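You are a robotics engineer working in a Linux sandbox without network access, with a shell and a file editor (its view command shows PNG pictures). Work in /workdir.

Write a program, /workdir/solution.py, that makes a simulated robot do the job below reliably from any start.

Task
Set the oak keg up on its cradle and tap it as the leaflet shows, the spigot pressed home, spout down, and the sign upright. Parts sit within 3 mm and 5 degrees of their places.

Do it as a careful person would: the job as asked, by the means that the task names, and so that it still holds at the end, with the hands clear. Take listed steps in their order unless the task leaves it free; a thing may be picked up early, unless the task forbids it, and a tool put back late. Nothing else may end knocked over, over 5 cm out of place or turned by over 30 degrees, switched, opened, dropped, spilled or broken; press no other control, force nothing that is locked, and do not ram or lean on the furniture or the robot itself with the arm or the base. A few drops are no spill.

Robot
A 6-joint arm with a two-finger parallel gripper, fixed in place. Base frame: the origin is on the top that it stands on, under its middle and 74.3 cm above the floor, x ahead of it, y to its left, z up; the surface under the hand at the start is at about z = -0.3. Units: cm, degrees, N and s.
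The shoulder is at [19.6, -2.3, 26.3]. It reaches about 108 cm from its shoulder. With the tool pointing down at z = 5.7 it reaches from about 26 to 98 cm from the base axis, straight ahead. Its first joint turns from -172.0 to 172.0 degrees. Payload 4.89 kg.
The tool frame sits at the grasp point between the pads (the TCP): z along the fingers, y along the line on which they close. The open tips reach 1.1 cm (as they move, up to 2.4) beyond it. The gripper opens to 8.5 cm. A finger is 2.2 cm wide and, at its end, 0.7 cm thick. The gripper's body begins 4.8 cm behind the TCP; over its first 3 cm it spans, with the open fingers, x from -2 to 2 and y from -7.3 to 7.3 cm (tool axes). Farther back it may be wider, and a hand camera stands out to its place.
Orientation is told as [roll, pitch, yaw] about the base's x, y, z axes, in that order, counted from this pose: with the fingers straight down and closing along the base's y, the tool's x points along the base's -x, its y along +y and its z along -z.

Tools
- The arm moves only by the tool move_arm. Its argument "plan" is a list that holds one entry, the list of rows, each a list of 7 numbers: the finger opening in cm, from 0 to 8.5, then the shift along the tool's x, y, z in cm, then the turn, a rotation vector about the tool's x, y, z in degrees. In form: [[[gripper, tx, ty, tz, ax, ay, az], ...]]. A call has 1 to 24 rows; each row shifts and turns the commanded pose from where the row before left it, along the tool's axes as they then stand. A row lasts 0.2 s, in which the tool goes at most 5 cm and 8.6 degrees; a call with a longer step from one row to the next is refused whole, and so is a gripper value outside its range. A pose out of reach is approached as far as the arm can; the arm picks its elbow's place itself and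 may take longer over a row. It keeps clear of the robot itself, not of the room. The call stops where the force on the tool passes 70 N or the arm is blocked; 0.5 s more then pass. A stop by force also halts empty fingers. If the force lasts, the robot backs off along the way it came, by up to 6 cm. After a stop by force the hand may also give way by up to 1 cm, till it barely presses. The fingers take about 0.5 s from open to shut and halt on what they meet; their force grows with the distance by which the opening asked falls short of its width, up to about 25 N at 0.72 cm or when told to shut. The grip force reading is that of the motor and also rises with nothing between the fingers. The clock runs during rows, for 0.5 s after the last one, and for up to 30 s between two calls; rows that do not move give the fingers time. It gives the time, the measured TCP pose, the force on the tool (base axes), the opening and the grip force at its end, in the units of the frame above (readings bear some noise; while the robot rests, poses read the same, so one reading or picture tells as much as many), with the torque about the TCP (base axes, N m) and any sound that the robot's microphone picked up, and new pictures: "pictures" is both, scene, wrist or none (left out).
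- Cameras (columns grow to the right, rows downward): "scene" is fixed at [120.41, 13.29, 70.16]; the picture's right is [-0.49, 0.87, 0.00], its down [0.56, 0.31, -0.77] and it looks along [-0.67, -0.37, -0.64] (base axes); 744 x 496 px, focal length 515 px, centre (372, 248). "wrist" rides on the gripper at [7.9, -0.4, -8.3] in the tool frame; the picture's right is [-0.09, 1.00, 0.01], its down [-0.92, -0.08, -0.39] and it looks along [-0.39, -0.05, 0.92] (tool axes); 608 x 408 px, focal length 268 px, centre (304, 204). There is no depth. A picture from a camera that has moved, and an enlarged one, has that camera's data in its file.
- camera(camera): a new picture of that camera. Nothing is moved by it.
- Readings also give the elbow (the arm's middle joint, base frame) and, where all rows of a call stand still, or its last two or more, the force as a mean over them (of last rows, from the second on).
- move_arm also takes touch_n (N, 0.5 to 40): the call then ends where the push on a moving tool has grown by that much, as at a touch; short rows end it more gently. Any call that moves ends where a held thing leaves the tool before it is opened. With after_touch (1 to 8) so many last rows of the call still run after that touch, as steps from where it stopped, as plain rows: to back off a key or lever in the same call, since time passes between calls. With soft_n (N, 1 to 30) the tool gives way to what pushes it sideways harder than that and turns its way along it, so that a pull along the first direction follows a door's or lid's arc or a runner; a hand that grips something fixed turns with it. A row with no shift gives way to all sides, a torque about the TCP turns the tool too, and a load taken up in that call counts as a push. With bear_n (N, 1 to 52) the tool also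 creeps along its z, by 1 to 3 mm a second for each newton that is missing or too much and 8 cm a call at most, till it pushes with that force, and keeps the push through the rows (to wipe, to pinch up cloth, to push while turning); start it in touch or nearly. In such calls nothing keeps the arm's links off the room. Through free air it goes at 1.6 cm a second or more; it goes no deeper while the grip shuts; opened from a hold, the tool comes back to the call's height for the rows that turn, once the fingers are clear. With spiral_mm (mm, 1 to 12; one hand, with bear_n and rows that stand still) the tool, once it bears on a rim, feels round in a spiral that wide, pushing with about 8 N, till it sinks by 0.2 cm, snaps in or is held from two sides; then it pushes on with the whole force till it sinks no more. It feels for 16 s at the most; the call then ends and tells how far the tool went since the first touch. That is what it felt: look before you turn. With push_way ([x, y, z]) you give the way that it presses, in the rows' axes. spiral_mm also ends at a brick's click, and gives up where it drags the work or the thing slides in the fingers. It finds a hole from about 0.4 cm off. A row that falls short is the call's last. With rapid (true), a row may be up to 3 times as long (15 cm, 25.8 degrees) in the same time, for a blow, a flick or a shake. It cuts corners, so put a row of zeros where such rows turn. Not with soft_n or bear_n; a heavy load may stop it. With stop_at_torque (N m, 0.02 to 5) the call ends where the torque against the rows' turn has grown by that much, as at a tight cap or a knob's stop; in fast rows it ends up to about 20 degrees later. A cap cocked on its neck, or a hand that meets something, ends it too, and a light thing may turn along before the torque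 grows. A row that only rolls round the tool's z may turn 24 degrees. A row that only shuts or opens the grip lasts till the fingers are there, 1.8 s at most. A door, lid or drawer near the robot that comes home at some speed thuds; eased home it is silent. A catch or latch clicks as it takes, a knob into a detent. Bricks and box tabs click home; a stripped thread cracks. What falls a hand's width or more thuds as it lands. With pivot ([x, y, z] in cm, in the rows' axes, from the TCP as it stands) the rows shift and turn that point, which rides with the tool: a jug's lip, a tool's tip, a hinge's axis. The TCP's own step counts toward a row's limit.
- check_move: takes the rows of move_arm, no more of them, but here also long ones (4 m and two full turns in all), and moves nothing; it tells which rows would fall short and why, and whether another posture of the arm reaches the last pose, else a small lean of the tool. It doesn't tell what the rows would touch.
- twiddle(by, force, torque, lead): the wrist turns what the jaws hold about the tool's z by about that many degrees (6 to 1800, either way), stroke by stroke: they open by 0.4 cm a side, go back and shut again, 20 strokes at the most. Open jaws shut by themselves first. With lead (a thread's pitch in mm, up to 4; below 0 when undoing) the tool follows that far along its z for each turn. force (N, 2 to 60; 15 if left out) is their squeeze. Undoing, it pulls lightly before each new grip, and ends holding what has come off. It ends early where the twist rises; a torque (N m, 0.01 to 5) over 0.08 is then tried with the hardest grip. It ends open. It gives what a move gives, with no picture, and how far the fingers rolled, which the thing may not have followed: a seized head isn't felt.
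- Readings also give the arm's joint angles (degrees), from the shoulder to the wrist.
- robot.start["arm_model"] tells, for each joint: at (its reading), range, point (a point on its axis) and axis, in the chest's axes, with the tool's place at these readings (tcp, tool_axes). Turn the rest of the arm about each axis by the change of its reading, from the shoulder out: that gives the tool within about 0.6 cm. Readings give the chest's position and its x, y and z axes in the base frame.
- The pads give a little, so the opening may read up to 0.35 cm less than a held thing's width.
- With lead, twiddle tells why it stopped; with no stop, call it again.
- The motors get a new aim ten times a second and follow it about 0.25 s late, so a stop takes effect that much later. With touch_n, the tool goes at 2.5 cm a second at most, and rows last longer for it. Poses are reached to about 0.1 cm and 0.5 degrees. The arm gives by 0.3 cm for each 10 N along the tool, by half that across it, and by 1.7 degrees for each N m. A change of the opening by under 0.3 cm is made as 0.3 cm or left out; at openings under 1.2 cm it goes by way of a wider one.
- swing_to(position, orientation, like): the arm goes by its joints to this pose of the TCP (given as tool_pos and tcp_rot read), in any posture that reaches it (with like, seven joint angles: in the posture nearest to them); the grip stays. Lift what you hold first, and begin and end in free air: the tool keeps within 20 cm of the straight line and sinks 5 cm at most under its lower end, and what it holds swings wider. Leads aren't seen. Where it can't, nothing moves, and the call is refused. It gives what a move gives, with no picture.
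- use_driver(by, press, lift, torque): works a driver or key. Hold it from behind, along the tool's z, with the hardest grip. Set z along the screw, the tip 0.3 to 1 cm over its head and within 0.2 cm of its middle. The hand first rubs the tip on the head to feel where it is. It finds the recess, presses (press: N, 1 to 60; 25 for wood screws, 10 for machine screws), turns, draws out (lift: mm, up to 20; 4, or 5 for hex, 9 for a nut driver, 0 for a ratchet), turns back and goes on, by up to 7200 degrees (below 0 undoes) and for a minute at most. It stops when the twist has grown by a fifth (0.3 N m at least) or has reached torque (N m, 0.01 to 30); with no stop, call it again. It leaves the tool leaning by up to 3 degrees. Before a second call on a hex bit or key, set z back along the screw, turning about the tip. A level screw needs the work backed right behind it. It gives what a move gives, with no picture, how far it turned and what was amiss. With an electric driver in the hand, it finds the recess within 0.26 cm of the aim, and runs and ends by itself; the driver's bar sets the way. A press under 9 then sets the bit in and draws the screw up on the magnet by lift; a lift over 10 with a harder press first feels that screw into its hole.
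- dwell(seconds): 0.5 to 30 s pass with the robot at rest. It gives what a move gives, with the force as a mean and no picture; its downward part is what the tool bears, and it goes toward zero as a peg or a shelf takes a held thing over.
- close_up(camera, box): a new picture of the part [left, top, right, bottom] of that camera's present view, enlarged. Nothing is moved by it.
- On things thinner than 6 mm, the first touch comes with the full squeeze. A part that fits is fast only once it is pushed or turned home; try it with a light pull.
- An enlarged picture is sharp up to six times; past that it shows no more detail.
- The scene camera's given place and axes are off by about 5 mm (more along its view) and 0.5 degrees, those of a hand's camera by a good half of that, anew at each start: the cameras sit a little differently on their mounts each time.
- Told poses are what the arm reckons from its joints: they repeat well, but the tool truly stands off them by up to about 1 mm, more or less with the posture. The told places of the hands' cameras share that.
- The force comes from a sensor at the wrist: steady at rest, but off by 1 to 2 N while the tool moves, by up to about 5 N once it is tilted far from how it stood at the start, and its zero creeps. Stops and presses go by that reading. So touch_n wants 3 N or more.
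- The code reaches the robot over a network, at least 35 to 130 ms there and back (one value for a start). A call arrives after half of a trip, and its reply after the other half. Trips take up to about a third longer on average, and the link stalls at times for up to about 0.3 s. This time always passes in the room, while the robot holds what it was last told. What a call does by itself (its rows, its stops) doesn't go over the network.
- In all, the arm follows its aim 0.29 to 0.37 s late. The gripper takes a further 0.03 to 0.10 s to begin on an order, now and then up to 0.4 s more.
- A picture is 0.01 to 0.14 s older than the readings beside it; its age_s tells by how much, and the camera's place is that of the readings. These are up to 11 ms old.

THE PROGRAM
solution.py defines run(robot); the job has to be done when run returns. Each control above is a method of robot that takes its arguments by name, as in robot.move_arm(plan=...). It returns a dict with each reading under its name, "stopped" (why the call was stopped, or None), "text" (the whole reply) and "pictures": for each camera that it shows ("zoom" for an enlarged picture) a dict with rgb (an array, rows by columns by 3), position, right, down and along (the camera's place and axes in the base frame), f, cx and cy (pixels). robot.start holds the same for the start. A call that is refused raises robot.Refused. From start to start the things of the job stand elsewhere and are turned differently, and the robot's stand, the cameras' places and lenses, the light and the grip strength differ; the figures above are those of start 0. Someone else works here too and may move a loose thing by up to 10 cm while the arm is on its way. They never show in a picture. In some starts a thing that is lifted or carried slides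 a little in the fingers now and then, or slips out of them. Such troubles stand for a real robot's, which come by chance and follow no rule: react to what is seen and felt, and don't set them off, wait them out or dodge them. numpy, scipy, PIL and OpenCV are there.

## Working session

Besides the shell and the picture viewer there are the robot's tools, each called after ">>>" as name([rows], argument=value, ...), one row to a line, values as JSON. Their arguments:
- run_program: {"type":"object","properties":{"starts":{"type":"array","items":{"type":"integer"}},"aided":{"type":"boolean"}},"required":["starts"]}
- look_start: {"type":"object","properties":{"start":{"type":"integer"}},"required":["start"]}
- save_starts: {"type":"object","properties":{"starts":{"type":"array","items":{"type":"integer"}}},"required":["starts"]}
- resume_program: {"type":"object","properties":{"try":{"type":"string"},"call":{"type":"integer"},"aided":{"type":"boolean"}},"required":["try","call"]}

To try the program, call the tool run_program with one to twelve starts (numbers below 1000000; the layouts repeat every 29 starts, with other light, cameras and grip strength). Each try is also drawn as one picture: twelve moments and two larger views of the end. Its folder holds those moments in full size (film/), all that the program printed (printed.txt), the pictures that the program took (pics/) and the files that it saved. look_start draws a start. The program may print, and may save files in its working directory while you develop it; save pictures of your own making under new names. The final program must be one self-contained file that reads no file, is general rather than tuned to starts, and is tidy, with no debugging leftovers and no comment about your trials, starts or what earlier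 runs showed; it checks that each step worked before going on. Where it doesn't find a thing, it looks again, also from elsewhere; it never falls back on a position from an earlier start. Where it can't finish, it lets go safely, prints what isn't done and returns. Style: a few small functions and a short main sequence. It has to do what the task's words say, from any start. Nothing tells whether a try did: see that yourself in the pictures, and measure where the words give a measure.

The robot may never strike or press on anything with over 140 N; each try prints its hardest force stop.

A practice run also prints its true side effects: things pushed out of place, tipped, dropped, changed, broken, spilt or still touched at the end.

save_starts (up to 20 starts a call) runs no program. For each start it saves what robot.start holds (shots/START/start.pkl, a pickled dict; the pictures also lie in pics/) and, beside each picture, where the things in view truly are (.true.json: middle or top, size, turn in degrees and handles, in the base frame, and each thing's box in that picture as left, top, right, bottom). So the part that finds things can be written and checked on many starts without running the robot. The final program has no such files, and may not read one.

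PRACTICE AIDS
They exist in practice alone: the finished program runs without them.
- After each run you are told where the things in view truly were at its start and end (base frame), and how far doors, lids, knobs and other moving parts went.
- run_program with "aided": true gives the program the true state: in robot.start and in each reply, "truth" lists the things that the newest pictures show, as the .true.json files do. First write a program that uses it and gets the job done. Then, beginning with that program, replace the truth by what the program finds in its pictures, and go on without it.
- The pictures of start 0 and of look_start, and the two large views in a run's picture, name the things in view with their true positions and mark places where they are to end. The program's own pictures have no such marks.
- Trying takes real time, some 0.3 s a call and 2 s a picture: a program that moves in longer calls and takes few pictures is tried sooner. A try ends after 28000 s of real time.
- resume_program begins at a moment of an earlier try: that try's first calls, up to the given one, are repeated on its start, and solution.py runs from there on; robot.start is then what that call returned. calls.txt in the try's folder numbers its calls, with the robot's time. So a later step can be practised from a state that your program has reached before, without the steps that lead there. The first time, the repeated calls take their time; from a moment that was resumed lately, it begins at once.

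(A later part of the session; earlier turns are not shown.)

```bash
cd /workdir && wc -l src/* && cat build.sh && cat src/10_geometry.py src/20_kit.py
```

```text
  225 src/10_geometry.py
  158 src/20_kit.py
  146 src/30_arm_model.py
  253 src/40_vision.py
   95 src/50_arm.py
  136 src/60_bench.py
  297 src/70_finding.py
  150 src/75_planning.py
  202 src/80_handling.py
  119 src/90_main.py
 1781 total
#!/bin/bash
# build.sh: dev build with recorder;  build.sh final: clean build
cd /workdir; cat src/*.py > dev/sol.py
if [ "$1" = final ]; then grep -v "print('DBG" dev/sol.py > solution.py; else cat dev/sol.py dev/tail_rec.py > solution.py; fi
python3 -c "import ast;ast.parse(open('/workdir/solution.py').read())"
"""Set the oak keg up on its cradle and tap it, in the order of the leaflet.

Every part has a small 3-D model. The models are found and fitted by their edges in the
cameras' pictures, and the same models keep the arm's moves clear of the things around.
Lengths are in cm, angles in degrees, poses are 4 x 4 matrices in the base frame.
"""
import itertools
from collections import Counter
from contextlib import suppress
from dataclasses import dataclass
from functools import cached_property, lru_cache

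import cv2
import numpy as np
from numpy.linalg import inv, norm
from scipy.linalg import block_diag
from scipy.ndimage import maximum_filter
from scipy.optimize import least_squares
from scipy.spatial import ConvexHull
from scipy.spatial.transform import Rotation


class Trouble(Exception):
    """A try has not worked."""


class GiveUp(Exception):
    """The job cannot go on."""


# ---------------------------------------------------------------- poses

def shift(x=0.0, y=0.0, z=0.0):
    pose = np.eye(4)
    pose[:3, 3] = x, y, z
    return pose


def turn(x=0.0, y=0.0, z=0.0):
    """The turn by a rotation vector."""
    pose = np.eye(4)
    pose[:3, :3] = cv2.Rodrigues(np.radians([x, y, z]))[0]
    return pose


def nudge(six):
    return shift(*six[:3]) @ turn(*six[3:6])


def offset(a, b):
    """The shift and rotation vector that lead from pose a to pose b, in the axes of a."""
    step = inv(a) @ b
    return np.r_[step[:3, 3], Rotation.from_matrix(step[:3, :3]).as_rotvec(degrees=True)]


def apply(pose, points):
    return np.asarray(points) @ pose[:3, :3].T + pose[:3, 3]


def heading(vector):
    return np.degrees(np.arctan2(vector[1], vector[0]))


def angle(u, v):
    return np.degrees(np.arccos(np.clip(np.dot(u, v) / norm(u) / norm(v), -1, 1)))


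def tilt(pose):
    return angle(pose[:3, 2], [0, 0, 1])


def grid(*axes):
    return np.stack(np.meshgrid(*axes, indexing='ij'), -1)


# ---------------------------------------------------------------- shapes

class Shape:
    """Convex solids, with points on their edges and rings on their round sides.

    An edge point is [place, direction]; a ring is [centre, axis, radius, slope].
    """

    def __init__(self, solids=(), edges=(), rings=(), faces=None):
        self.solids = list(solids)
        self.faces = faces or [np.unique(ConvexHull(solid).equations.round(4), axis=0) for solid in solids]
        self.edges = np.reshape(edges, (-1, 6))
        self.rings = np.reshape(rings, (-1, 8))

    def __add__(self, other):
        return Shape(self.solids + other.solids, np.r_[self.edges, other.edges], np.r_[self.rings, other.rings],
                     self.faces + other.faces)

    def moved(self, pose=np.eye(4), scale=1.0):
        edges, rings = self.edges.copy(), self.rings.copy()
        for rows in edges, rings:
            rows[:, :3] = apply(pose, rows[:, :3]) * scale
            rows[:, 3:6] = rows[:, 3:6] @ pose[:3, :3].T
        rings[:, 6] *= scale
        return Shape([apply(pose, solid) * scale for solid in self.solids], edges, rings,
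                     [faces @ inv(pose) * [1, 1, 1, scale] for faces in self.faces])

    @cached_property
    def corners(self):
        return np.concatenate(self.solids or [self.edges[:, :3]])

    @cached_property
    def middle(self):
        return (self.corners.min(0) + self.corners.max(0)) / 2

    @cached_property
    def radius(self):
        return norm(self.corners - self.middle, axis=1).max()

    @cached_property
    def bounds(self):
        return np.array([[solid.min(0), solid.max(0)] for solid in self.solids]).reshape(-1, 2, 3)

    @cached_property
    def skin(self):
        """Points all over the surface, closer together on small solids."""
        points = []
        for solid in self.solids:
            pitch = 0.15 + 0.08 * np.median(np.ptp(solid, axis=0)) + 0.02 * np.ptp(solid, axis=0).max()
            steps = np.linspace(0, 1, int(norm(np.ptp(solid, axis=0)) / pitch) + 2)
            shares = np.array([(a, b, 1 - a - b) for a in steps for b in steps if a + b < 1.001])
            dense = (shares @ solid[ConvexHull(solid).simplices]).reshape(-1, 3)
            points += [solid, dense[np.unique((dense / pitch).round(), axis=0, return_index=True)[1]]]
        return np.concatenate(points)

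    def gap(self, points, most):
        """The distance of the nearest of the points from the solids, where it is under the given most."""
        points, least = np.ascontiguousarray(points.T), most
        low, high = self.bounds[:, 0] - most, self.bounds[:, 1] + most
        for i in np.flatnonzero(((low < points.max(1)) & (high > points.min(1))).all(1)):
            close = points[:, ((points > low[i, :, None]) & (points < high[i, :, None])).all(0)]
            if close.size:
                least = min(least, (self.faces[i][:, :3] @ close + self.faces[i][:, 3:]).max(0).min())
        return least

    def hides(self, eye, points, margin=-0.03):
        """Which of the points cannot be seen from the eye."""
        hidden = np.zeros(len(points), bool)
        for faces in self.faces:
            at_eye = faces[:, :3] @ eye + faces[:, 3] - margin
            if at_eye.max() < 0:
                continue
            rate = (points - eye) @ faces[:, :3].T + 1e-12
            crossing = -at_eye / rate
            hidden |= np.where(rate < 0, crossing, 0).max(1) < np.where(rate > 0, crossing, 1).min(1)
        return hidden

    def outline(self, eye):
        """The edge points, sides of round things included, that the eye can see."""
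        centre, axis, radius, slope = np.split(self.rings, [3, 6, 7], axis=1)
        height = ((eye - centre) * axis).sum(1, keepdims=True)
        toward = eye - centre - height * axis
        reach = norm(toward, axis=1, keepdims=True) + 1e-9
        cos = (radius + slope * height) / reach
        found = [self.edges]
        for side in 1, -1:
            out = (cos * toward + side * np.sqrt(np.abs(1 - cos ** 2)) * np.cross(axis, toward)) / reach
            found.append(np.c_[centre + radius * out, axis + slope * out][np.abs(cos[:, 0]) < 0.9])
        found = np.concatenate(found)
        sight = found[:, :3] - eye
        found = found[norm(np.cross(sight, found[:, 3:]), axis=1) > 0.25 * norm(sight, axis=1)]
        return found[~self.hides(eye, found[:, :3])]


def lines(corners, closed=True, pitch=0.25):
    corners = np.array(corners, float)
    edges = []
    for a, b in zip(corners, np.roll(corners, -1, 0) if closed else corners[1:]):
        count = round(norm(b - a) / pitch)
        edges += [np.r_[a + (b - a) * (i + 0.5) / count, (b - a) / norm(b - a)] for i in range(count)]
    return Shape(edges=edges)


def rectangle(x, y, z, half_x, half_y, pitch=0.25):
    return lines([(x + i * half_x, y + j * half_y, z) for i, j in ((-1, -1), (1, -1), (1, 1), (-1, 1))], pitch=pitch)


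def circle(radius, z):
    a = np.linspace(0, 2 * np.pi, int(16 + 12 * radius), endpoint=False)
    return Shape(edges=np.c_[radius * np.cos(a), radius * np.sin(a), z + 0 * a, -np.sin(a), np.cos(a), 0 * a])


def block(x, y, z):
    """A solid without edges, from its extents."""
    return Shape([grid(x, y, z).reshape(-1, 3).astype(float)])


def lathe(*profile, rims=()):
    """A convex solid turned about z, from (radius, z) pairs; rims are the numbers of its sharp ones."""
    a = np.linspace(0, 2 * np.pi, 24, endpoint=False)
    solid = np.concatenate([np.c_[r * np.cos(a), r * np.sin(a), z + 0 * a] for r, z in profile])
    rings = []
    for (r0, z0), (r1, z1) in zip(profile, profile[1:]):
        count = int((z1 - z0) / (0.1 + 0.04 * r0))
        rings += [[0, 0, z0 + t * (z1 - z0), 0, 0, 1, r0 + t * (r1 - r0), (r1 - r0) / (z1 - z0)]
                  for t in (np.arange(count) + 0.5) / max(count, 1)]
    return sum((circle(*profile[i]) for i in rims), Shape([solid], rings=rings))


def rounded_block(x, y, z, radius):
    corners = block(*[(low + radius, high - radius) for low, high in (x, y, z)]).corners
    rods = sum((lathe((radius, 0), (radius, norm(b - a))).moved(shift(*a) @ turn(*np.cross([0, 0, 90], b > a)))
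                for a, b in itertools.combinations(corners, 2) if (a != b).sum() == 1), Shape())
    return Shape([rods.corners], rings=rods.rings)


def plank(half, *columns):
    """A plank that is mirrored in x, from the columns (x0, x1, bottom, top at x0, top at x1) of its right half."""
    columns = [(-b, -a, low, hb, ha) for a, b, low, ha, hb in columns[::-1] if a > 0] + list(columns)
    path = [p for a, b, _, ha, hb in columns for p in ((a, ha), (b, hb))]
    path += [p for a, b, low, _, _ in columns[::-1] for p in ((b, low), (a, low))]
    path = np.array([p for p, _ in itertools.groupby(path)], float)
    bends = np.array([angle(p - a, b - p) for a, p, b in zip(np.roll(path, 1, 0), path, np.roll(path, -1, 0))])
    solids = [np.array([(x, y, z) for x, z in ((a, low), (b, low), (a, ha), (b, hb)) for y in (-half, half)])
              for a, b, low, ha, hb in columns]
    sides = [lines([(x, y, z) for x, z in path[bends > 1]]) for y in (-half, half)]
    across = [lines([(x, -half, z), (x, half, z)], False, 0.15) for x, z in path[bends > 30]]
    return sum(sides + across, Shape(solids))


# ---------------------------------------------------------------- the kit, at its largest size

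@dataclass
class Grip:
    """A place for the pads: a frame whose y they close along, the width there, how far the tips go past it."""
    frame: np.ndarray
    width: float
    depth: float
    cost: float = 0


@dataclass
class Kind:
    """A thing as it stands when fitted, z up. It looks the same after a turn by repeat (0 if it is round)."""
    shape: Shape
    repeat: int = 360
    grips: tuple = ()
    falls: tuple = ()       # the turns by which it may come to lie otherwise than upright
    floors: tuple = ()      # the heights over the bench at which parts stand on it or in it
    holder: tuple = ()      # the holder that it comes in and its seat there,
    stands: bool = True     # and whether it stays upright without one


ALONG_Y = turn(x=-90)
BOARD_THICKNESS, SLOT_DEPTH, CHOCK_Z = 1.6, 0.8, 6.65
RAIL_X, SADDLE_Y, SADDLE_Z, TAP_Y, SIGN_AT = 4.5, 4.5, 0.4, -11.25, (6.8, -12.8)
KEG_Z, HEAD_Y, TAP_Z, NECK_TOP = 9.07, -7.25, -2.42, 8.6
STAVE = [(5.98, 2.41), (5.86, 3.41), (5.35, 6.81), (5.05, 8.17)]
TAP_HOLE = circle(0.725, HEAD_Y).moved(shift(z=TAP_Z) @ ALONG_Y)
ON_SIDE, ON_END, ON_HEAD, TOPPLING = (90, 0, 0), (0, 90, 0), (180, 0, 0), (130, 0, 0)

KINDS = {
    'board': Kind(
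        block((-11, 11), (-15, 10), (-BOARD_THICKNESS, 0)) + rectangle(0, -2.5, 0, 11, 12.5, 0.5)
        + rectangle(0, -2.5, -BOARD_THICKNESS, 11, 12.5, 1) + rectangle(0, TAP_Y, 0, 2.525, 2.525)
        + rectangle(RAIL_X, 0, 0, 0.755, 8.575) + rectangle(-RAIL_X, 0, 0, 0.755, 8.575)
        + rectangle(*SIGN_AT, 0, 3.075, 0.35), floors=(BOARD_THICKNESS - SLOT_DEPTH, BOARD_THICKNESS)),
    'leaflet': Kind(
        Shape([np.array([(x, y, z) for x in (-20.9, 20.9) for y, z in ((0, 0), (0, 0.3), (15.1, 26.4), (19.2, 0))])])
        + rectangle(0, -15.05, 0, 20.9, 15.05, 1).moved(shift(z=0.3) @ turn(x=-120))),
    'chock': Kind(block((-5.9, 5.9), (-5.2, 5.2), (0, 0.6)) + block((-4.6, 4.6), (-5.2, 5.2), (0, 2.2))),
    'rack': Kind(
        plank(1.4, (-7, 7, 0, 2.8, 2.8), (7, 8.2, 0, 0.3, 0.3)) + circle(0.55, 2.8)
        + circle(0.38, 2.8).moved(shift(5)), floors=(1.15,)),
    'stand': Kind(plank(1.2, (-4, 4, 0, 1.4, 1.4), (4, 5.2, 0, 0.3, 0.3)), 180, floors=(0.4,)),
    'rail': Kind(
        plank(0.705, (-3.75, 3.75, 0, 4, 4), (3.75, 5.26, 0, 2.6, 2.6), (5.26, 8.51, 0, 4, 4)), 180,
        [Grip(shift(x, 0, 3), 1.4, 0.9, 5 * abs(x)) for x in (0, -2.5, 2.5, -7, 7)]
        + [Grip(shift(x, 0, 2) @ ALONG_Y, 4.0, 0.45, 40 + abs(x)) for x in (0, -7, 7)], (ON_SIDE, ON_END, ON_HEAD)),
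    'saddle': Kind(
        plank(0.705, (-1.15, 1.15, 0, 3, 3), (1.15, 3.26, 0, 3, 3.88), (3.26, 3.75, 0, 3.88, 4.38),
              (3.75, 4.85, 1.4, 4.38, 5.5), (4.85, 5.26, 1.4, 5.5, 5.5), (5.26, 6.61, 0, 5.5, 5.5)), 180,
        [Grip(shift(x, 0, z), 1.4, 1.0, 6 * abs(x)) for x, z in ((0, 1.9), (-2, 2.2), (2, 2.2), (-5.3, 4), (5.3, 4))]
        + [Grip(shift(x, 0, 2.75) @ ALONG_Y, 5.5, 0.45, 40) for x in (-5.8, 5.8)], (ON_SIDE, ON_END, ON_HEAD)),
    'dish': Kind(
        lathe((2.39, 0), (2.405, 2.37), rims=[0, 1]) + circle(2.16, 2.37), 0,
        [Grip(shift(z=z), 4.8, 0.85, cost) for z, cost in ((2, 0), (1.2, 30), (0.4, 30))], (ON_SIDE, ON_HEAD)),
    'keg': Kind(
        (lathe(*[(r, -y) for r, y in STAVE[::-1]], (6.02, 0), *STAVE, rims=[0, 1, 2, 3, 5, 6, 7, 8])
         + circle(4.1, 8.26) + circle(4.1, -8.26)).moved(ALONG_Y) + lathe((1.755, 5.6), (1.755, 8.14))
        + lathe((2.005, 8.14), (2.005, NECK_TOP), rims=[0, 1]) + circle(1.14, NECK_TOP), 360,
        [Grip(shift(z=8.3) @ turn(z=yaw), 4.0, 1.3, 0.1 * abs(yaw)) for yaw in range(-90, 90, 15)],
        ((0, 120, 0), (0, -120, 0), ON_SIDE, (-90, 0, 0)), holder=('chock', shift(z=CHOCK_Z)), stands=False),
    'spigot': Kind(
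        plank(1.305, (-1.205, 1.205, -1.18, 1.2, 1.2)) + circle(0.54, 1.2) + lathe((0.55, -2.8), (0.55, -1.2))
        + (lathe((1.055, 1.3), (1.055, 3.92), (0.92, 4.05), rims=[0, 1])
           + lathe((0.675, 4.05), (0.675, 5.68), (0.54, 5.82), rims=[0, 2])).moved(ALONG_Y), 360,
        [Grip(turn(z=90), 2.4, 0.6), Grip(shift(y=2.26), 7.12, 0.6, 40)],
        (ON_END, (0, -90, 0), (0, 180, 0), ON_SIDE), holder=('rack', shift(-5.5, 0, 4)), stands=False),
    'handle': Kind(
        lathe((0.47, 0), (0.47, 1.77), rims=[0]) + lathe((0.8, 1.77), (0.8, 2.43), rims=[0, 1])
        + rounded_block((-1.695, 1.695), (-0.59, 0.59), (2.5, 4.1), 0.27), 180,
        [Grip(shift(z=3.3), 1.2, 0.6), Grip(shift(z=3.3) @ turn(z=90), 3.4, 1.0, 5)],
        ((98, 0, 0), (0, 66, 0), ON_END, ON_HEAD, TOPPLING)),
    'bung': Kind(
        lathe((0.88, 0), (1.0, 0.12), (1.0, 1), rims=[0]) + lathe((1.505, 1), (1.505, 2.6), rims=[0, 1])
        + circle(0.47, 2.6), 0, [Grip(shift(z=1.9), 3.0, 0.6)], (ON_SIDE, (58, 0, 0), ON_HEAD)),
    'peg': Kind(
        lathe((0.305, 0), (0.305, 1.6), rims=[0]) + lathe((0.705, 1.6), (0.705, 3.2), (0.5, 3.4), rims=[0, 1, 2]), 0,
        [Grip(shift(z=2.5), 1.4, 0.6)], (ON_SIDE, ON_HEAD, TOPPLING)),
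    'sign': Kind(
        plank(0.3, (-3, 3, 0, 5.5, 5.5)), 180,
        [Grip(shift(x, 0, 4.3), 0.6, 0.9, 10 * abs(x)) for x in (0, -1.8, 1.8)]
        + [Grip(shift(z=2.75), 0.6, 0.9, 30), Grip(shift(z=4.3) @ turn(z=90), 6.0, 0.9, 40)]
        + [Grip(shift(x, 0, 2.75) @ ALONG_Y, 5.5, 0.9, 40) for x in (-1.8, 1.8)],
        (ON_SIDE, ON_END, ON_HEAD), holder=('stand', shift(z=0.4))),
}


def scaled(pose, scale):
    return shift(*(pose[:3, 3] * (scale - 1))) @ pose


class Thing:
    """One thing on the bench, at the kit's size."""

    def __init__(self, name, scale, pose=None):
        kind = KINDS[name]
        self.name, self.pose, self.repeat = name, pose, kind.repeat
        self.known = pose is not None
        self.home, self.place = None, None          # its pose in its holder, and where it is to go
        self.fitted, self.sought, self.tries = False, False, 0
        self.views, self.looks, self.lettering = [], 0, None
        self.shape = kind.shape.moved(scale=scale)
        self.grips = [Grip(scaled(grip.frame, scale), grip.width * scale, grip.depth * scale, grip.cost)
                      for grip in kind.grips]
        self.floors = [z * scale for z in kind.floors]
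        self.spins = np.array([turn(z=yaw) for yaw in range(0, 360, self.repeat or 15)])
        self.rests = [self.resting(turn(*fall)) for fall in ((0, 0, 0), *kind.falls)]

    @property
    def body(self):
        return self.shape.moved(self.pose)

    @property
    def middle(self):
        return apply(self.pose, self.shape.middle)

    def resting(self, attitude):
        """Its pose in this attitude on a floor, with its middle over the origin."""
        x, y, _ = apply(attitude, self.shape.middle)
        return shift(-x, -y, -apply(attitude, self.shape.corners)[:, 2].min()) @ attitude

    def likenesses(self, pose):
        """The poses in which it looks as in this one; those of a round thing begin with its y axis level."""
        return pose @ turn(z=0 if self.repeat else heading(pose[2])) @ self.spins

    def likeness(self, pose, near):
        """The one of them that is nearest to another pose."""
        yaw = heading((inv(pose) @ near)[:3, 0])
        return pose @ turn(z=round(yaw / self.repeat) * self.repeat if self.repeat else yaw)


@dataclass
class Place:
    """Where a thing goes: its seat on a base, how far it enters there, with what push and along which way."""
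    base: Thing
    seat: np.ndarray
    entry: float = 0
    push: float = 0
    inward: tuple = (0, 0, -1)
    mark: Shape = None      # what to aim by, where the base's own edges are hidden

    @property
    def goal(self):
        return self.base.pose @ self.seat

    @property
    def way(self):
        return self.base.pose[:3, :3] @ self.inward

    def miss(self, thing):
        """How far the thing's middle and its farthest corner are off this place, and by what angle."""
        goal = thing.likeness(self.goal, thing.pose)
        far = norm(apply(thing.pose - goal, np.r_[[thing.shape.middle], thing.shape.corners]), axis=1)
        return far[0], far.max(), norm(offset(goal, thing.pose)[3:])
```

```bash
cd /workdir && cat src/30_arm_model.py src/40_vision.py
```

```text
# ---------------------------------------------------------------- the robot's build

DOWN = turn(y=180)                                  # the tool at roll, pitch and yaw 0
SHOULDER = np.array([6.0, 0.0, 26.3])               # where the first two axes cross
UPPER_ARM, FOREARM, WRIST_SIDE, WRIST_LENGTH, HAND_LENGTH = 42.5, 39.2, 13.4, 10.0, 24.18
JOINT_LIMITS = np.array([[-165, 165], [-90, 108], [7, 160], [-44, 268], [15, 165], [-171, 171]])
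EXITS = [(0, 0, 0), (0, 0, 5), (0, 0, 10), (0, 0, 17), (0, 0, 26), (8, 0, 8), (-8, 0, 8), (14, 0, 20), (-14, 0, 20),
         (12, 0, 2), (0, -10, 0), (0, 10, 0)]       # straight moves with which a swing may begin: outward, aside, up


def tip_reach(opening):
    """How far the finger tips stand out beyond the TCP."""
    return np.sqrt(5.75 ** 2 - (opening / 2 - 0.57) ** 2) - 3.3


@lru_cache(maxsize=None)
def hand_shape(opening):
    """The gripper and its camera in the tool frame; the two pads come first."""
    half, tip = opening / 2, tip_reach(opening)

    def link(width, *corners):
        return Shape([np.array([(x, y, z) for y, z in corners for x in (-width, width)])])

    pad = block((-1.1, 1.1), (half, half + 0.75), (tip - 3.75, tip))
    finger = (block((-0.75, 0.75), (half + 0.7, half + 1.4), (tip - 3.8, tip - 0.5))
              + block((-1.4, 1.4), (half + 0.1, half + 1.5), (tip - 5.2, tip - 3.75))
              + link(1.9, (half + 0.15, tip - 4.4), (half + 1.4, tip - 4.9), (2.0, -8.2), (0.7, -7.6))
              + link(0.8, (half + 1.4, tip - 3.8), (half + 3.2, tip - 4.4), (5.9 + 0.35 * half, tip - 8.8),
                     (5.6 + 0.25 * half, tip - 10.2), (3.0, -9.0)))
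    body = (link(1.8, (-1.8, -4.8), (1.8, -4.8), (4.2, -8), (-4.2, -8), (4, -10), (-4, -10))
            + Shape(lathe((3.9, -20), (3.9, -10)).solids)
            + block((-5.5, -3), (-1.8, 1.8), (-12.1, -8.2))
            + block((3.5, 10.3), (-2.3, 2.3), (-12.4, -7.9)))
    return pad + pad.moved(turn(z=180)) + finger + finger.moved(turn(z=180)) + body


MOUNTING = (block((-13.5, 14.2), (-22, 14.5), (5.2, 10.3)) + Shape(lathe((10, -1.5), (10, 6)).solids)
            + block((-11.5, -5.5), (-20, -14), (10, 120)))          # the robot's plate, its foot and its pole
TRUNK = Shape(lathe((7.5, 10), (7.5, 33)).solids).moved(shift(*SHOULDER[:2]))


def tool_at(joints):
    swing, upper, elbow, bend, side, roll = joints
    wrist = turn(z=swing) @ turn(y=upper) @ shift(z=UPPER_ARM) @ turn(y=elbow) @ shift(0, WRIST_SIDE, FOREARM)
    return (shift(*SHOULDER) @ wrist @ turn(y=-bend) @ shift(WRIST_LENGTH) @ turn(x=90 - side) @ DOWN
            @ turn(z=roll) @ shift(z=HAND_LENGTH))


def joints_for(tool, posture=1):
    """The joint angles, elbow up, for a tool pose; in posture -1 the wrist is turned over."""
    wrist = tool[:3, 3] - HAND_LENGTH * tool[:3, 2] - SHOULDER
    out = np.hypot(*wrist[:2])
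    if out < WRIST_SIDE + 1:
        return np.zeros(6)
    swing = heading(wrist) - np.degrees(np.arcsin(WRIST_SIDE / out))
    axes = turn(z=-swing) @ tool @ DOWN
    pitch = np.arctan2(axes[0, 2], axes[2, 2]) + np.pi * (posture < 0)
    side, roll = posture * np.arccos(np.clip(-axes[1, 2], -1, 1)), np.arctan2(-posture * axes[1, 0], posture * axes[1, 1])
    x, z = np.sqrt(out ** 2 - WRIST_SIDE ** 2) - WRIST_LENGTH * np.cos(pitch), wrist[2] + WRIST_LENGTH * np.sin(pitch)
    elbow = np.arccos(np.clip((x * x + z * z - UPPER_ARM ** 2 - FOREARM ** 2) / (2 * UPPER_ARM * FOREARM), -1, 1))
    upper = np.arctan2(x, z) - np.arctan2(FOREARM * np.sin(elbow), UPPER_ARM + FOREARM * np.cos(elbow))
    return np.array([swing, *np.degrees([upper, elbow, upper + elbow - pitch, side, roll])])


def leeway(joints):
    """How far each joint keeps from its limits; below 0 for a pose out of reach."""
    joints = np.r_[joints[:4], abs(joints[4]), joints[5]]
    return np.minimum(joints - JOINT_LIMITS[:, 0], JOINT_LIMITS[:, 1] - joints)


def link_points(joints):
    """Points along the middle of the upper arm, of the forearm and of the wrist."""
    shoulder = shift(*SHOULDER) @ turn(z=joints[0]) @ turn(y=joints[1])
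    elbow = shoulder @ shift(z=UPPER_ARM) @ turn(y=joints[2])
    wrist = elbow @ shift(z=FOREARM) @ turn(y=-joints[3])
    bends = [(0, y, 0) for y in (0, 4, 8)] + [(x, WRIST_SIDE, 0) for x in (-1.5, 2, 6)]
    return (apply(shoulder, np.linspace([0, 13.8, 0], [0, 13.8, UPPER_ARM], 12)),
            apply(elbow, np.linspace([0, 0.7, 0], [0, 0.7, FOREARM], 12)),
            np.r_[apply(wrist, bends), apply(tool_at(joints), [(0, 0, z) for z in (-26, -22)])])


def arm_shape(joints):
    """The arm's links, roughly."""
    cube = grid(*[(-4.5, 4.5)] * 3).reshape(-1, 1, 3)
    return sum((Shape([(points + cube).reshape(-1, 3)]) for points in link_points(joints)), TRUNK)


def clearance(joints, opening, obstacles, load=None, most=3.0):
    """How far the robot, and the points of a load in its tool frame, keep from the obstacles; below 0 out of reach."""
    tool = tool_at(joints)
    hand = apply(tool, hand_shape(round(opening, 1)).skin)
    points = hand if load is None else np.r_[hand, apply(tool, load)]
    upper_arm, forearm, wrist = link_points(joints)

    def apart(a, b):
        return norm(a[:, None] - b, axis=2).min()

    return min(obstacles.gap(points, most), obstacles.gap(np.r_[forearm, wrist], most + 5) - 5,
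               MOUNTING.gap(upper_arm, most + 6) - 6, TRUNK.gap(points, most), TRUNK.gap(wrist, most + 5) - 5,
               apart(upper_arm, points[::20]) - 8, apart(upper_arm, wrist) - 10, apart(forearm, points[::20]) - 4.5,
               2 + 0.6 * np.delete(leeway(joints), 4).min())


def straight(a, b, step=3.0, turn_step=6.0):
    """Poses along the straight way from a to b, without a."""
    way = offset(a, b)
    count = int(max(norm(way[:3]) / step, norm(way[3:]) / turn_step)) + 1
    return [a @ nudge(way * i / count) for i in range(1, count + 1)]


def swung(first, last):
    """Joint angles that turn evenly from the first to the last, starting and ending gently."""
    coarse = [tool_at(joints) for joints in np.linspace(first, last, 9)]
    steps = np.array([offset(p, q) for p, q in zip(coarse, coarse[1:])])
    count = int(8 * max(norm(steps[:, :3], axis=1).max() / 4.2, norm(steps[:, 3:], axis=1).max() / 7.5)) + 1
    shares = np.cumsum([0.33, 0.67] + [1] * max(count - 2, 0) + [0.67, 0.33])
    return [first + (last - first) * share / shares[-1] for share in shares]


def routes(first, last, room):
    """Ways from the first joint angles to the last, first those on which room(joints) stays most ample."""
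    ends = [(tool_at(joints)[:3, 3], max(room(joints), least) - 0.1) for joints, least in ((first, -1), (last, -0.1))]

    def clear(way):
        return all(room(joints) >= min(ample, *(need + 0.15 * norm(tool_at(joints)[:3, 3] - end) for end, need in ends))
                   for joints in way)

    def exits(joints):
        pose = tool_at(joints)
        outward = turn(z=heading(pose[:3, 3] - SHOULDER))
        ways = [(up + 1.5 * np.hypot(out, aside), straight(pose, shift(*apply(outward, [out, aside, up])) @ pose))
                for out, aside, up in EXITS]
        ways = [(cost, [joints_for(one, np.sign(joints[4])) for one in poses]) for cost, poses in ways]
        return [(cost, way) for cost, way in ways if clear(way)]

    for ample in 2.5, 1.2, 0.5:
        pairs = sorted(itertools.product(exits(first), exits(last)), key=lambda pair: pair[0][0] + pair[1][0])
        for detour in [None] + list(itertools.product((-10, 15), (70, 100), (0, -90, 90))):
            for (_, out), (_, back) in pairs[::len(pairs) // 5 + 1 if detour else 1]:
                middle = (out[-1] + back[-1]) / 2
                by = [np.r_[middle[0], detour[:2], middle[3:5], detour[2]]] if detour else []
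                swing = [joints for a, b in itertools.pairwise([out[-1], *by, back[-1]]) for joints in swung(a, b)]
                if clear(swing[::5]) and clear(swing):
                    yield out + out[-1:] + swing + back[-1:] + back[::-1] + [last]


# ---------------------------------------------------------------- pictures

DOUBTFUL, LIKELY, SURE = 0.45, 0.58, 0.76      # agreements of a model with the pictures


def read(image, pixels):
    """The image's values at an array of pixels."""
    pixels = (pixels - 0.5).astype(np.float32)
    return cv2.remap(image, pixels[..., 0], pixels[..., 1], cv2.INTER_LINEAR)


def squared_gradient(image, blur):
    """The colour gradient with its angle doubled, so that both signs of an edge count alike."""
    image = cv2.GaussianBlur(image, (0, 0), blur)
    gx, gy = (cv2.Scharr(image, -1, *order, scale=1 / 32) for order in ((1, 0), (0, 1)))
    total = np.ones((1, 3), np.float32)
    return np.dstack([cv2.transform(gx * gx - gy * gy, total), cv2.transform(2 * gx * gy, total)])


def doubled(normals):
    return np.stack([normals[..., 0] ** 2 - normals[..., 1] ** 2, 2 * normals[..., 0] * normals[..., 1]], -1)


def camera_pose(picture):
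    axes = Rotation.from_matrix(np.c_[picture['right'], picture['down'], picture['along']])
    return shift(*picture['position']) @ turn(*axes.as_rotvec(degrees=True))


class View:
    """A picture, its camera, and what of the robot stood in it."""

    def __init__(self, picture, mount, robot_shape):
        self.rgb = picture['rgb']
        self.focal, self.centre = picture['f'], np.array([picture['cx'], picture['cy']])
        self.size = np.array(self.rgb.shape[1::-1])
        self.told = camera_pose(picture)
        self.pose = self.told @ mount
        self.robot_shape = robot_shape
        self.doubt = 0.0            # how far aside all that it shows may be, against other views

    @property
    def tones(self):
        return 16 * np.sqrt(self.rgb.astype(np.float32) + 20)

    @cached_property
    def gradient(self):
        return squared_gradient(self.tones, 0.8)

    @cached_property
    def grain(self):
        return max(0.6, float(np.median(norm(self.gradient[::3, ::3], axis=2))) ** 0.5)

    def weights(self, screen):
        """How much each pixel tells about the bench: most straight down, nothing on the robot or on the screen."""
        free = np.zeros(self.size[::-1], np.uint8)
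        free[2:-2, 2:-2] = 1
        for solid in self.robot_shape.solids + screen.solids:
            points = np.concatenate([share * solid + (1 - share) * solid[:48, None] for share in (0.2, 0.5)]).reshape(-1, 3)
            ahead = np.r_[solid, points][apply(inv(self.pose), np.r_[solid, points])[:, 2] > 1]
            if len(ahead) > 4:
                cv2.fillConvexPoly(free, cv2.convexHull(self.project(ahead).astype(np.int32)), 0)
        rays = (grid(*map(np.arange, self.size)).swapaxes(0, 1) - self.centre) / self.focal
        steep = -(rays @ self.pose[2, :2] + self.pose[2, 2]) / np.sqrt(1 + (rays ** 2).sum(2))
        return (cv2.erode(free, np.ones((9, 9))) * np.maximum(steep - 0.35, 0) * 3).astype(np.float32)

    def project(self, points):
        points = (points - self.pose[:3, 3]) @ self.pose[:3, :3]
        return points[..., :2] / np.maximum(points[..., 2:], 0.01) * self.focal + self.centre

    def covers(self, pixels):
        return ((pixels > 4) & (pixels < self.size - 4)).all(-1)

    def sees(self, points, screen=Shape()):
        eye = self.pose[:3, 3]
        seen = self.covers(self.project(points))
        seen[seen] = ~self.robot_shape.hides(eye, points[seen], 0.06) & ~screen.hides(eye, points[seen], -0.02)
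        return seen

    def trace(self, edges, pose):
        """Pixels, normals and pixels per cm of the edge points of a shape at the pose."""
        points = apply(pose, edges[:, :3])
        pixels = self.project(points)
        along = self.project(apply(pose, edges[:, :3] + 0.01 * edges[:, 3:])) - pixels
        zoom = self.focal / ((points - self.pose[:3, 3]) @ self.pose[:3, 2])
        return pixels, along[:, ::-1] * [1, -1] / norm(along, axis=1, keepdims=True), zoom

    def nearest_edges(self, pixels, normals, reach):
        """How far along each normal the likeliest edge lies, and its strength in grains (0 for none)."""
        steps = np.arange(-int(reach.max()) - 2, int(reach.max()) + 3)
        gradient = read(self.gradient, pixels[:, None] + steps[:, None] * normals[:, None])
        strength = np.sqrt(np.maximum((gradient * doubled(normals)[:, None]).sum(2), 0)) / self.grain
        before, here, after, steps = strength[:, :-2], strength[:, 1:-1], strength[:, 2:], steps[1:-1]
        peak = (here >= before) & (here > after) & (here > 2.2) & (np.abs(steps) <= reach[:, None] + 0.5)
        best = np.arange(len(pixels)), (peak * here ** 0.6 * np.exp(-1.5 * (steps / reach[:, None]) ** 2)).argmax(1)
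        bend = np.minimum(before + after - 2 * here, -1e-6)[best]
        return steps[best[1]] + np.clip((before - after)[best] / (2 * bend), -1, 1), (peak * here)[best]


def visible_edges(shape, view, pose, screen):
    edges = shape.outline((inv(pose) @ view.pose)[:3, 3])
    return edges[view.sees(apply(pose, edges[:, :3]), screen)]


def agreement(shape, views, poses, screen):
    """The share of the shape's edges that the views show, each at its pose; hidden edges count a little."""
    found, count = 0, 10
    for view, pose in zip(views, poses):
        edges = shape.outline((inv(pose) @ view.pose)[:3, 3])
        seen = view.sees(apply(pose, edges[:, :3]), screen)
        count += np.where(seen, 1, 0.1).sum()
        if seen.any():
            pixels, normals, zoom = view.trace(edges[seen], pose)
            reach = np.maximum(0.06 * zoom, 1.0)
            distance, strength = view.nearest_edges(pixels, normals, reach)
            found += np.minimum(strength / 4, 1) @ (np.abs(distance) < reach)
    return found / count


def edge_equations(view, edges, poses, reach):
    """Per edge point: how far off its edge lies, how far that is trusted, how far off it may be,
    how it moves from the first of the poses to each of the others, and with the view's doubt."""
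    if not len(edges):
        return np.zeros((4 + len(poses), 0))
    pixels, normals, zoom = view.trace(edges, poses[0])
    distance, strength = view.nearest_edges(pixels, normals, np.maximum(reach * zoom, 1.5))
    trust = 0.15 * strength ** 2 / (strength ** 2 + 25) / (0.3 ** 2 + (0.01 * zoom) ** 2)
    moves = [((view.project(apply(pose, edges[:, :3])) - pixels) * normals).sum(1) for pose in poses[1:]]
    return np.array([distance, trust, np.maximum(0.5 * reach * zoom, 0.7), *moves, *normals.T * zoom * view.doubt])


def fit_pose(shape, views, guess, spread, reach=0.4, screen=Shape(), axes=np.eye(4)):
    """The pose near the guess at which the shape's edges meet those in the views, and their agreement.

    spread tells how far the guess may be off along and about the given axes; the screen hides edges.
    """
    if not views:
        return guess, 0.0
    pivot = shift(*(apply(guess, shape.middle) - axes[:3, 3])) @ axes
    ways, rest = np.diag(spread)[np.flatnonzero(spread)].astype(float), inv(pivot) @ guess
    count, x = len(ways), np.zeros(len(ways) + 2 * len(views))

    def asides():
        return [shift(*view.pose[:3, :2] @ aside * view.doubt) for view, aside in zip(views, x[count:].reshape(-1, 2))]

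    for number, reach in enumerate(np.geomspace(reach, 0.06, 7)):
        poses = np.array([pivot @ nudge((x[:count] + step) @ ways) @ rest for step in 1e-3 * np.eye(count + 1, count, -1)])
        if number in (0, 3):
            seen = [visible_edges(shape, view, poses[0], screen) for view in views]
        equations = [edge_equations(view, edges, aside @ poses, reach) for view, edges, aside in zip(views, seen, asides())]
        distance, trust, limit, *moves = np.hstack(equations)[:-2]
        slopes, step = np.r_[1e3 * np.array(moves), block_diag(*[rows[-2:] for rows in equations])], 0 * x
        for _ in range(5):
            weighted = slopes * trust / (1 + ((step @ slopes - distance) / limit) ** 2) ** 2
            prior = 1 / (1 + (np.arange(len(x)) < count) * (x + step) ** 2 / 3)
            step = np.linalg.solve(weighted @ slopes.T + np.diag(prior), weighted @ distance - prior * x)
        x += step
        x[count:] = np.clip(x[count:], -3, 3)
    pose = pivot @ nudge(x[:count] @ ways) @ rest
    return pose, agreement(shape, views, [aside @ pose for aside in asides()], screen)


def refit(shape, views, guess, spread, screen, axes=np.eye(4)):
    """Fit a shape near the guess; where that agrees badly, also from a little further off in all ways."""
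    best = fit_pose(shape, views, guess, spread, 0.35, screen, axes)
    if best[1] < SURE:
        wide = np.array(spread) * 4
        pivot = shift(*(apply(guess, shape.middle) - axes[:3, 3])) @ axes
        starts = [pivot @ nudge(side * way) @ inv(pivot) @ guess for way in np.diag(wide) for side in (-2, -1, 1, 2)]
        fits = [fit_pose(shape, views, start, wide, 0.45, screen, axes) for start in [guess] + starts]
        other = max(fits, key=lambda fit: fit[1])
        best = other if other[1] > max(best[1] + 0.08, LIKELY) else best
    return best


class Relief:
    """The level and upright edges on which several views agree, at each height over a patch of the bench."""

    def __init__(self, views, frame, half_x, half_y, pitch, screen=Shape()):
        self.views, self.pitch, self.corner = views, pitch, frame @ shift(-half_x, -half_y)
        self.size = round(2 * half_x / pitch), round(2 * half_y / pitch)
        self.layers, self.sources = {}, []
        for view in views:
            zoom = pitch * view.focal / (inv(frame) @ view.pose)[2, 3]
            tones = cv2.GaussianBlur(view.tones, (0, 0), np.clip(0.35 * zoom, 0.1, 5))
            self.sources.append((view, np.dstack([tones, view.weights(screen) * np.float32(min(zoom, 2) / 1.5)])))

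    def layer(self, level):
        if level not in self.layers:
            self.layers[level] = self.compute_layer(level)
        return self.layers[level]

    def compute_layer(self, level):
        total = np.zeros((3, *self.size[::-1]), np.float32)
        count = np.full((2, *self.size[::-1]), 0.5, np.float32)
        for view, image in self.sources:
            plane = inv(view.pose) @ self.corner @ shift(z=level * self.pitch)
            lens = np.array([[view.focal, 0, view.centre[0] - 0.5], [0, view.focal, view.centre[1] - 0.5], [0, 0, 1]])
            image = cv2.warpPerspective(image, lens @ plane[:3, [0, 1, 3]] * [self.pitch, self.pitch, 1], self.size,
                                        flags=cv2.INTER_LINEAR | cv2.WARP_INVERSE_MAP)
            left, top, width, height = cv2.boundingRect((image[..., 3] > 0).astype(np.uint8))
            if width and height:
                rows, columns = slice(top, top + height), slice(left, left + width)
                weight = image[rows, columns, 3]
                a, b = cv2.split(squared_gradient(image[rows, columns, :3], 0.9))
                gain = weight / (cv2.magnitude(a, b) + 10)
                eye = (inv(plane)[:3, 3] / self.pitch).astype(np.float32)
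                y, x = (np.float32(axis) - at for axis, at in zip(np.ogrid[rows, columns], eye[1::-1]))
                aslant = 1 / (x * x + y * y + 0.1 * eye[2] ** 2)
                total[:, rows, columns] += gain * [a, b, aslant * (a * (y * y - x * x) - 2 * b * x * y)]
                count[:, rows, columns] += weight, weight * aslant * (x * x + y * y)
        return total / count[[0, 0, 1]]

    def match(self, edges):
        """How well edge points suit the layers, for every shift of them."""
        total = np.zeros(self.size[::-1], np.float32)
        height, width = total.shape
        places = (edges[:, :3] / self.pitch).round().astype(int)
        for (x, y, level), weights in zip(places, np.c_[-doubled(edges[:, 3:5]), edges[:, 5] ** 8]):
            part = total[max(-y, 0):height - max(y, 0), max(-x, 0):width - max(x, 0)]
            for image, weight in zip(self.layer(level), weights):
                if abs(weight) > 0.1 and abs(x) < width and abs(y) < height:
                    cv2.scaleAdd(image[max(y, 0):height + min(y, 0), max(x, 0):width + min(x, 0)], weight, part, part)
        return total / len(edges)

    def footprint(self, shape):
        mask = np.zeros(self.size[::-1], np.uint8)
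        for solid in shape.moved(inv(self.corner), 1 / self.pitch).solids:
            cv2.fillConvexPoly(mask, cv2.convexHull(solid[:, :2].round().astype(np.int32)), 1)
        return mask > 0

    def candidates(self, shape, rest, yaws, count, where=True):
        """The likeliest poses, with scores, of a shape that lies as rest tells, shifted and turned on the patch."""
        lying = shape.moved(rest)
        sky = lying.middle + [0, 0, 1000]
        edges = lying.outline(sky)
        edges = edges[~lying.hides(sky, edges[:, :3] + [0, 0, 0.9], 0.05)]
        edges = np.r_[edges, lying.edges[(np.abs(lying.edges[:, 5]) > 0.95) & (lying.edges[:, 2] > 1.5)]]
        edges = edges[::len(edges) // 100 + 1]
        best = np.full(self.size[::-1], -1, np.float32)
        best_yaw = np.zeros_like(best)
        for yaw in yaws:
            score = self.match(Shape(edges=edges).moved(turn(z=yaw)).edges)
            length = (turn(z=yaw)[1::-1, 0] * (np.ptp(edges[:, 0]) + 0.5) / self.pitch).round().astype(int)
            runs_on = np.minimum(np.roll(score, length, (0, 1)), np.roll(score, -length, (0, 1)))
            score -= 0.8 * np.maximum(runs_on, 0)       # a long line is no part
            best_yaw[score > best] = yaw
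            best = np.maximum(best, score)
        peaks = np.argwhere((best == maximum_filter(best * where, 7)) & (best > 0.1))
        peaks = sorted(map(tuple, peaks), key=lambda peak: -best[peak])[:count]
        return [(best[y, x], self.corner @ shift(x * self.pitch, y * self.pitch) @ turn(z=best_yaw[y, x]) @ rest)
                for y, x in peaks]
```

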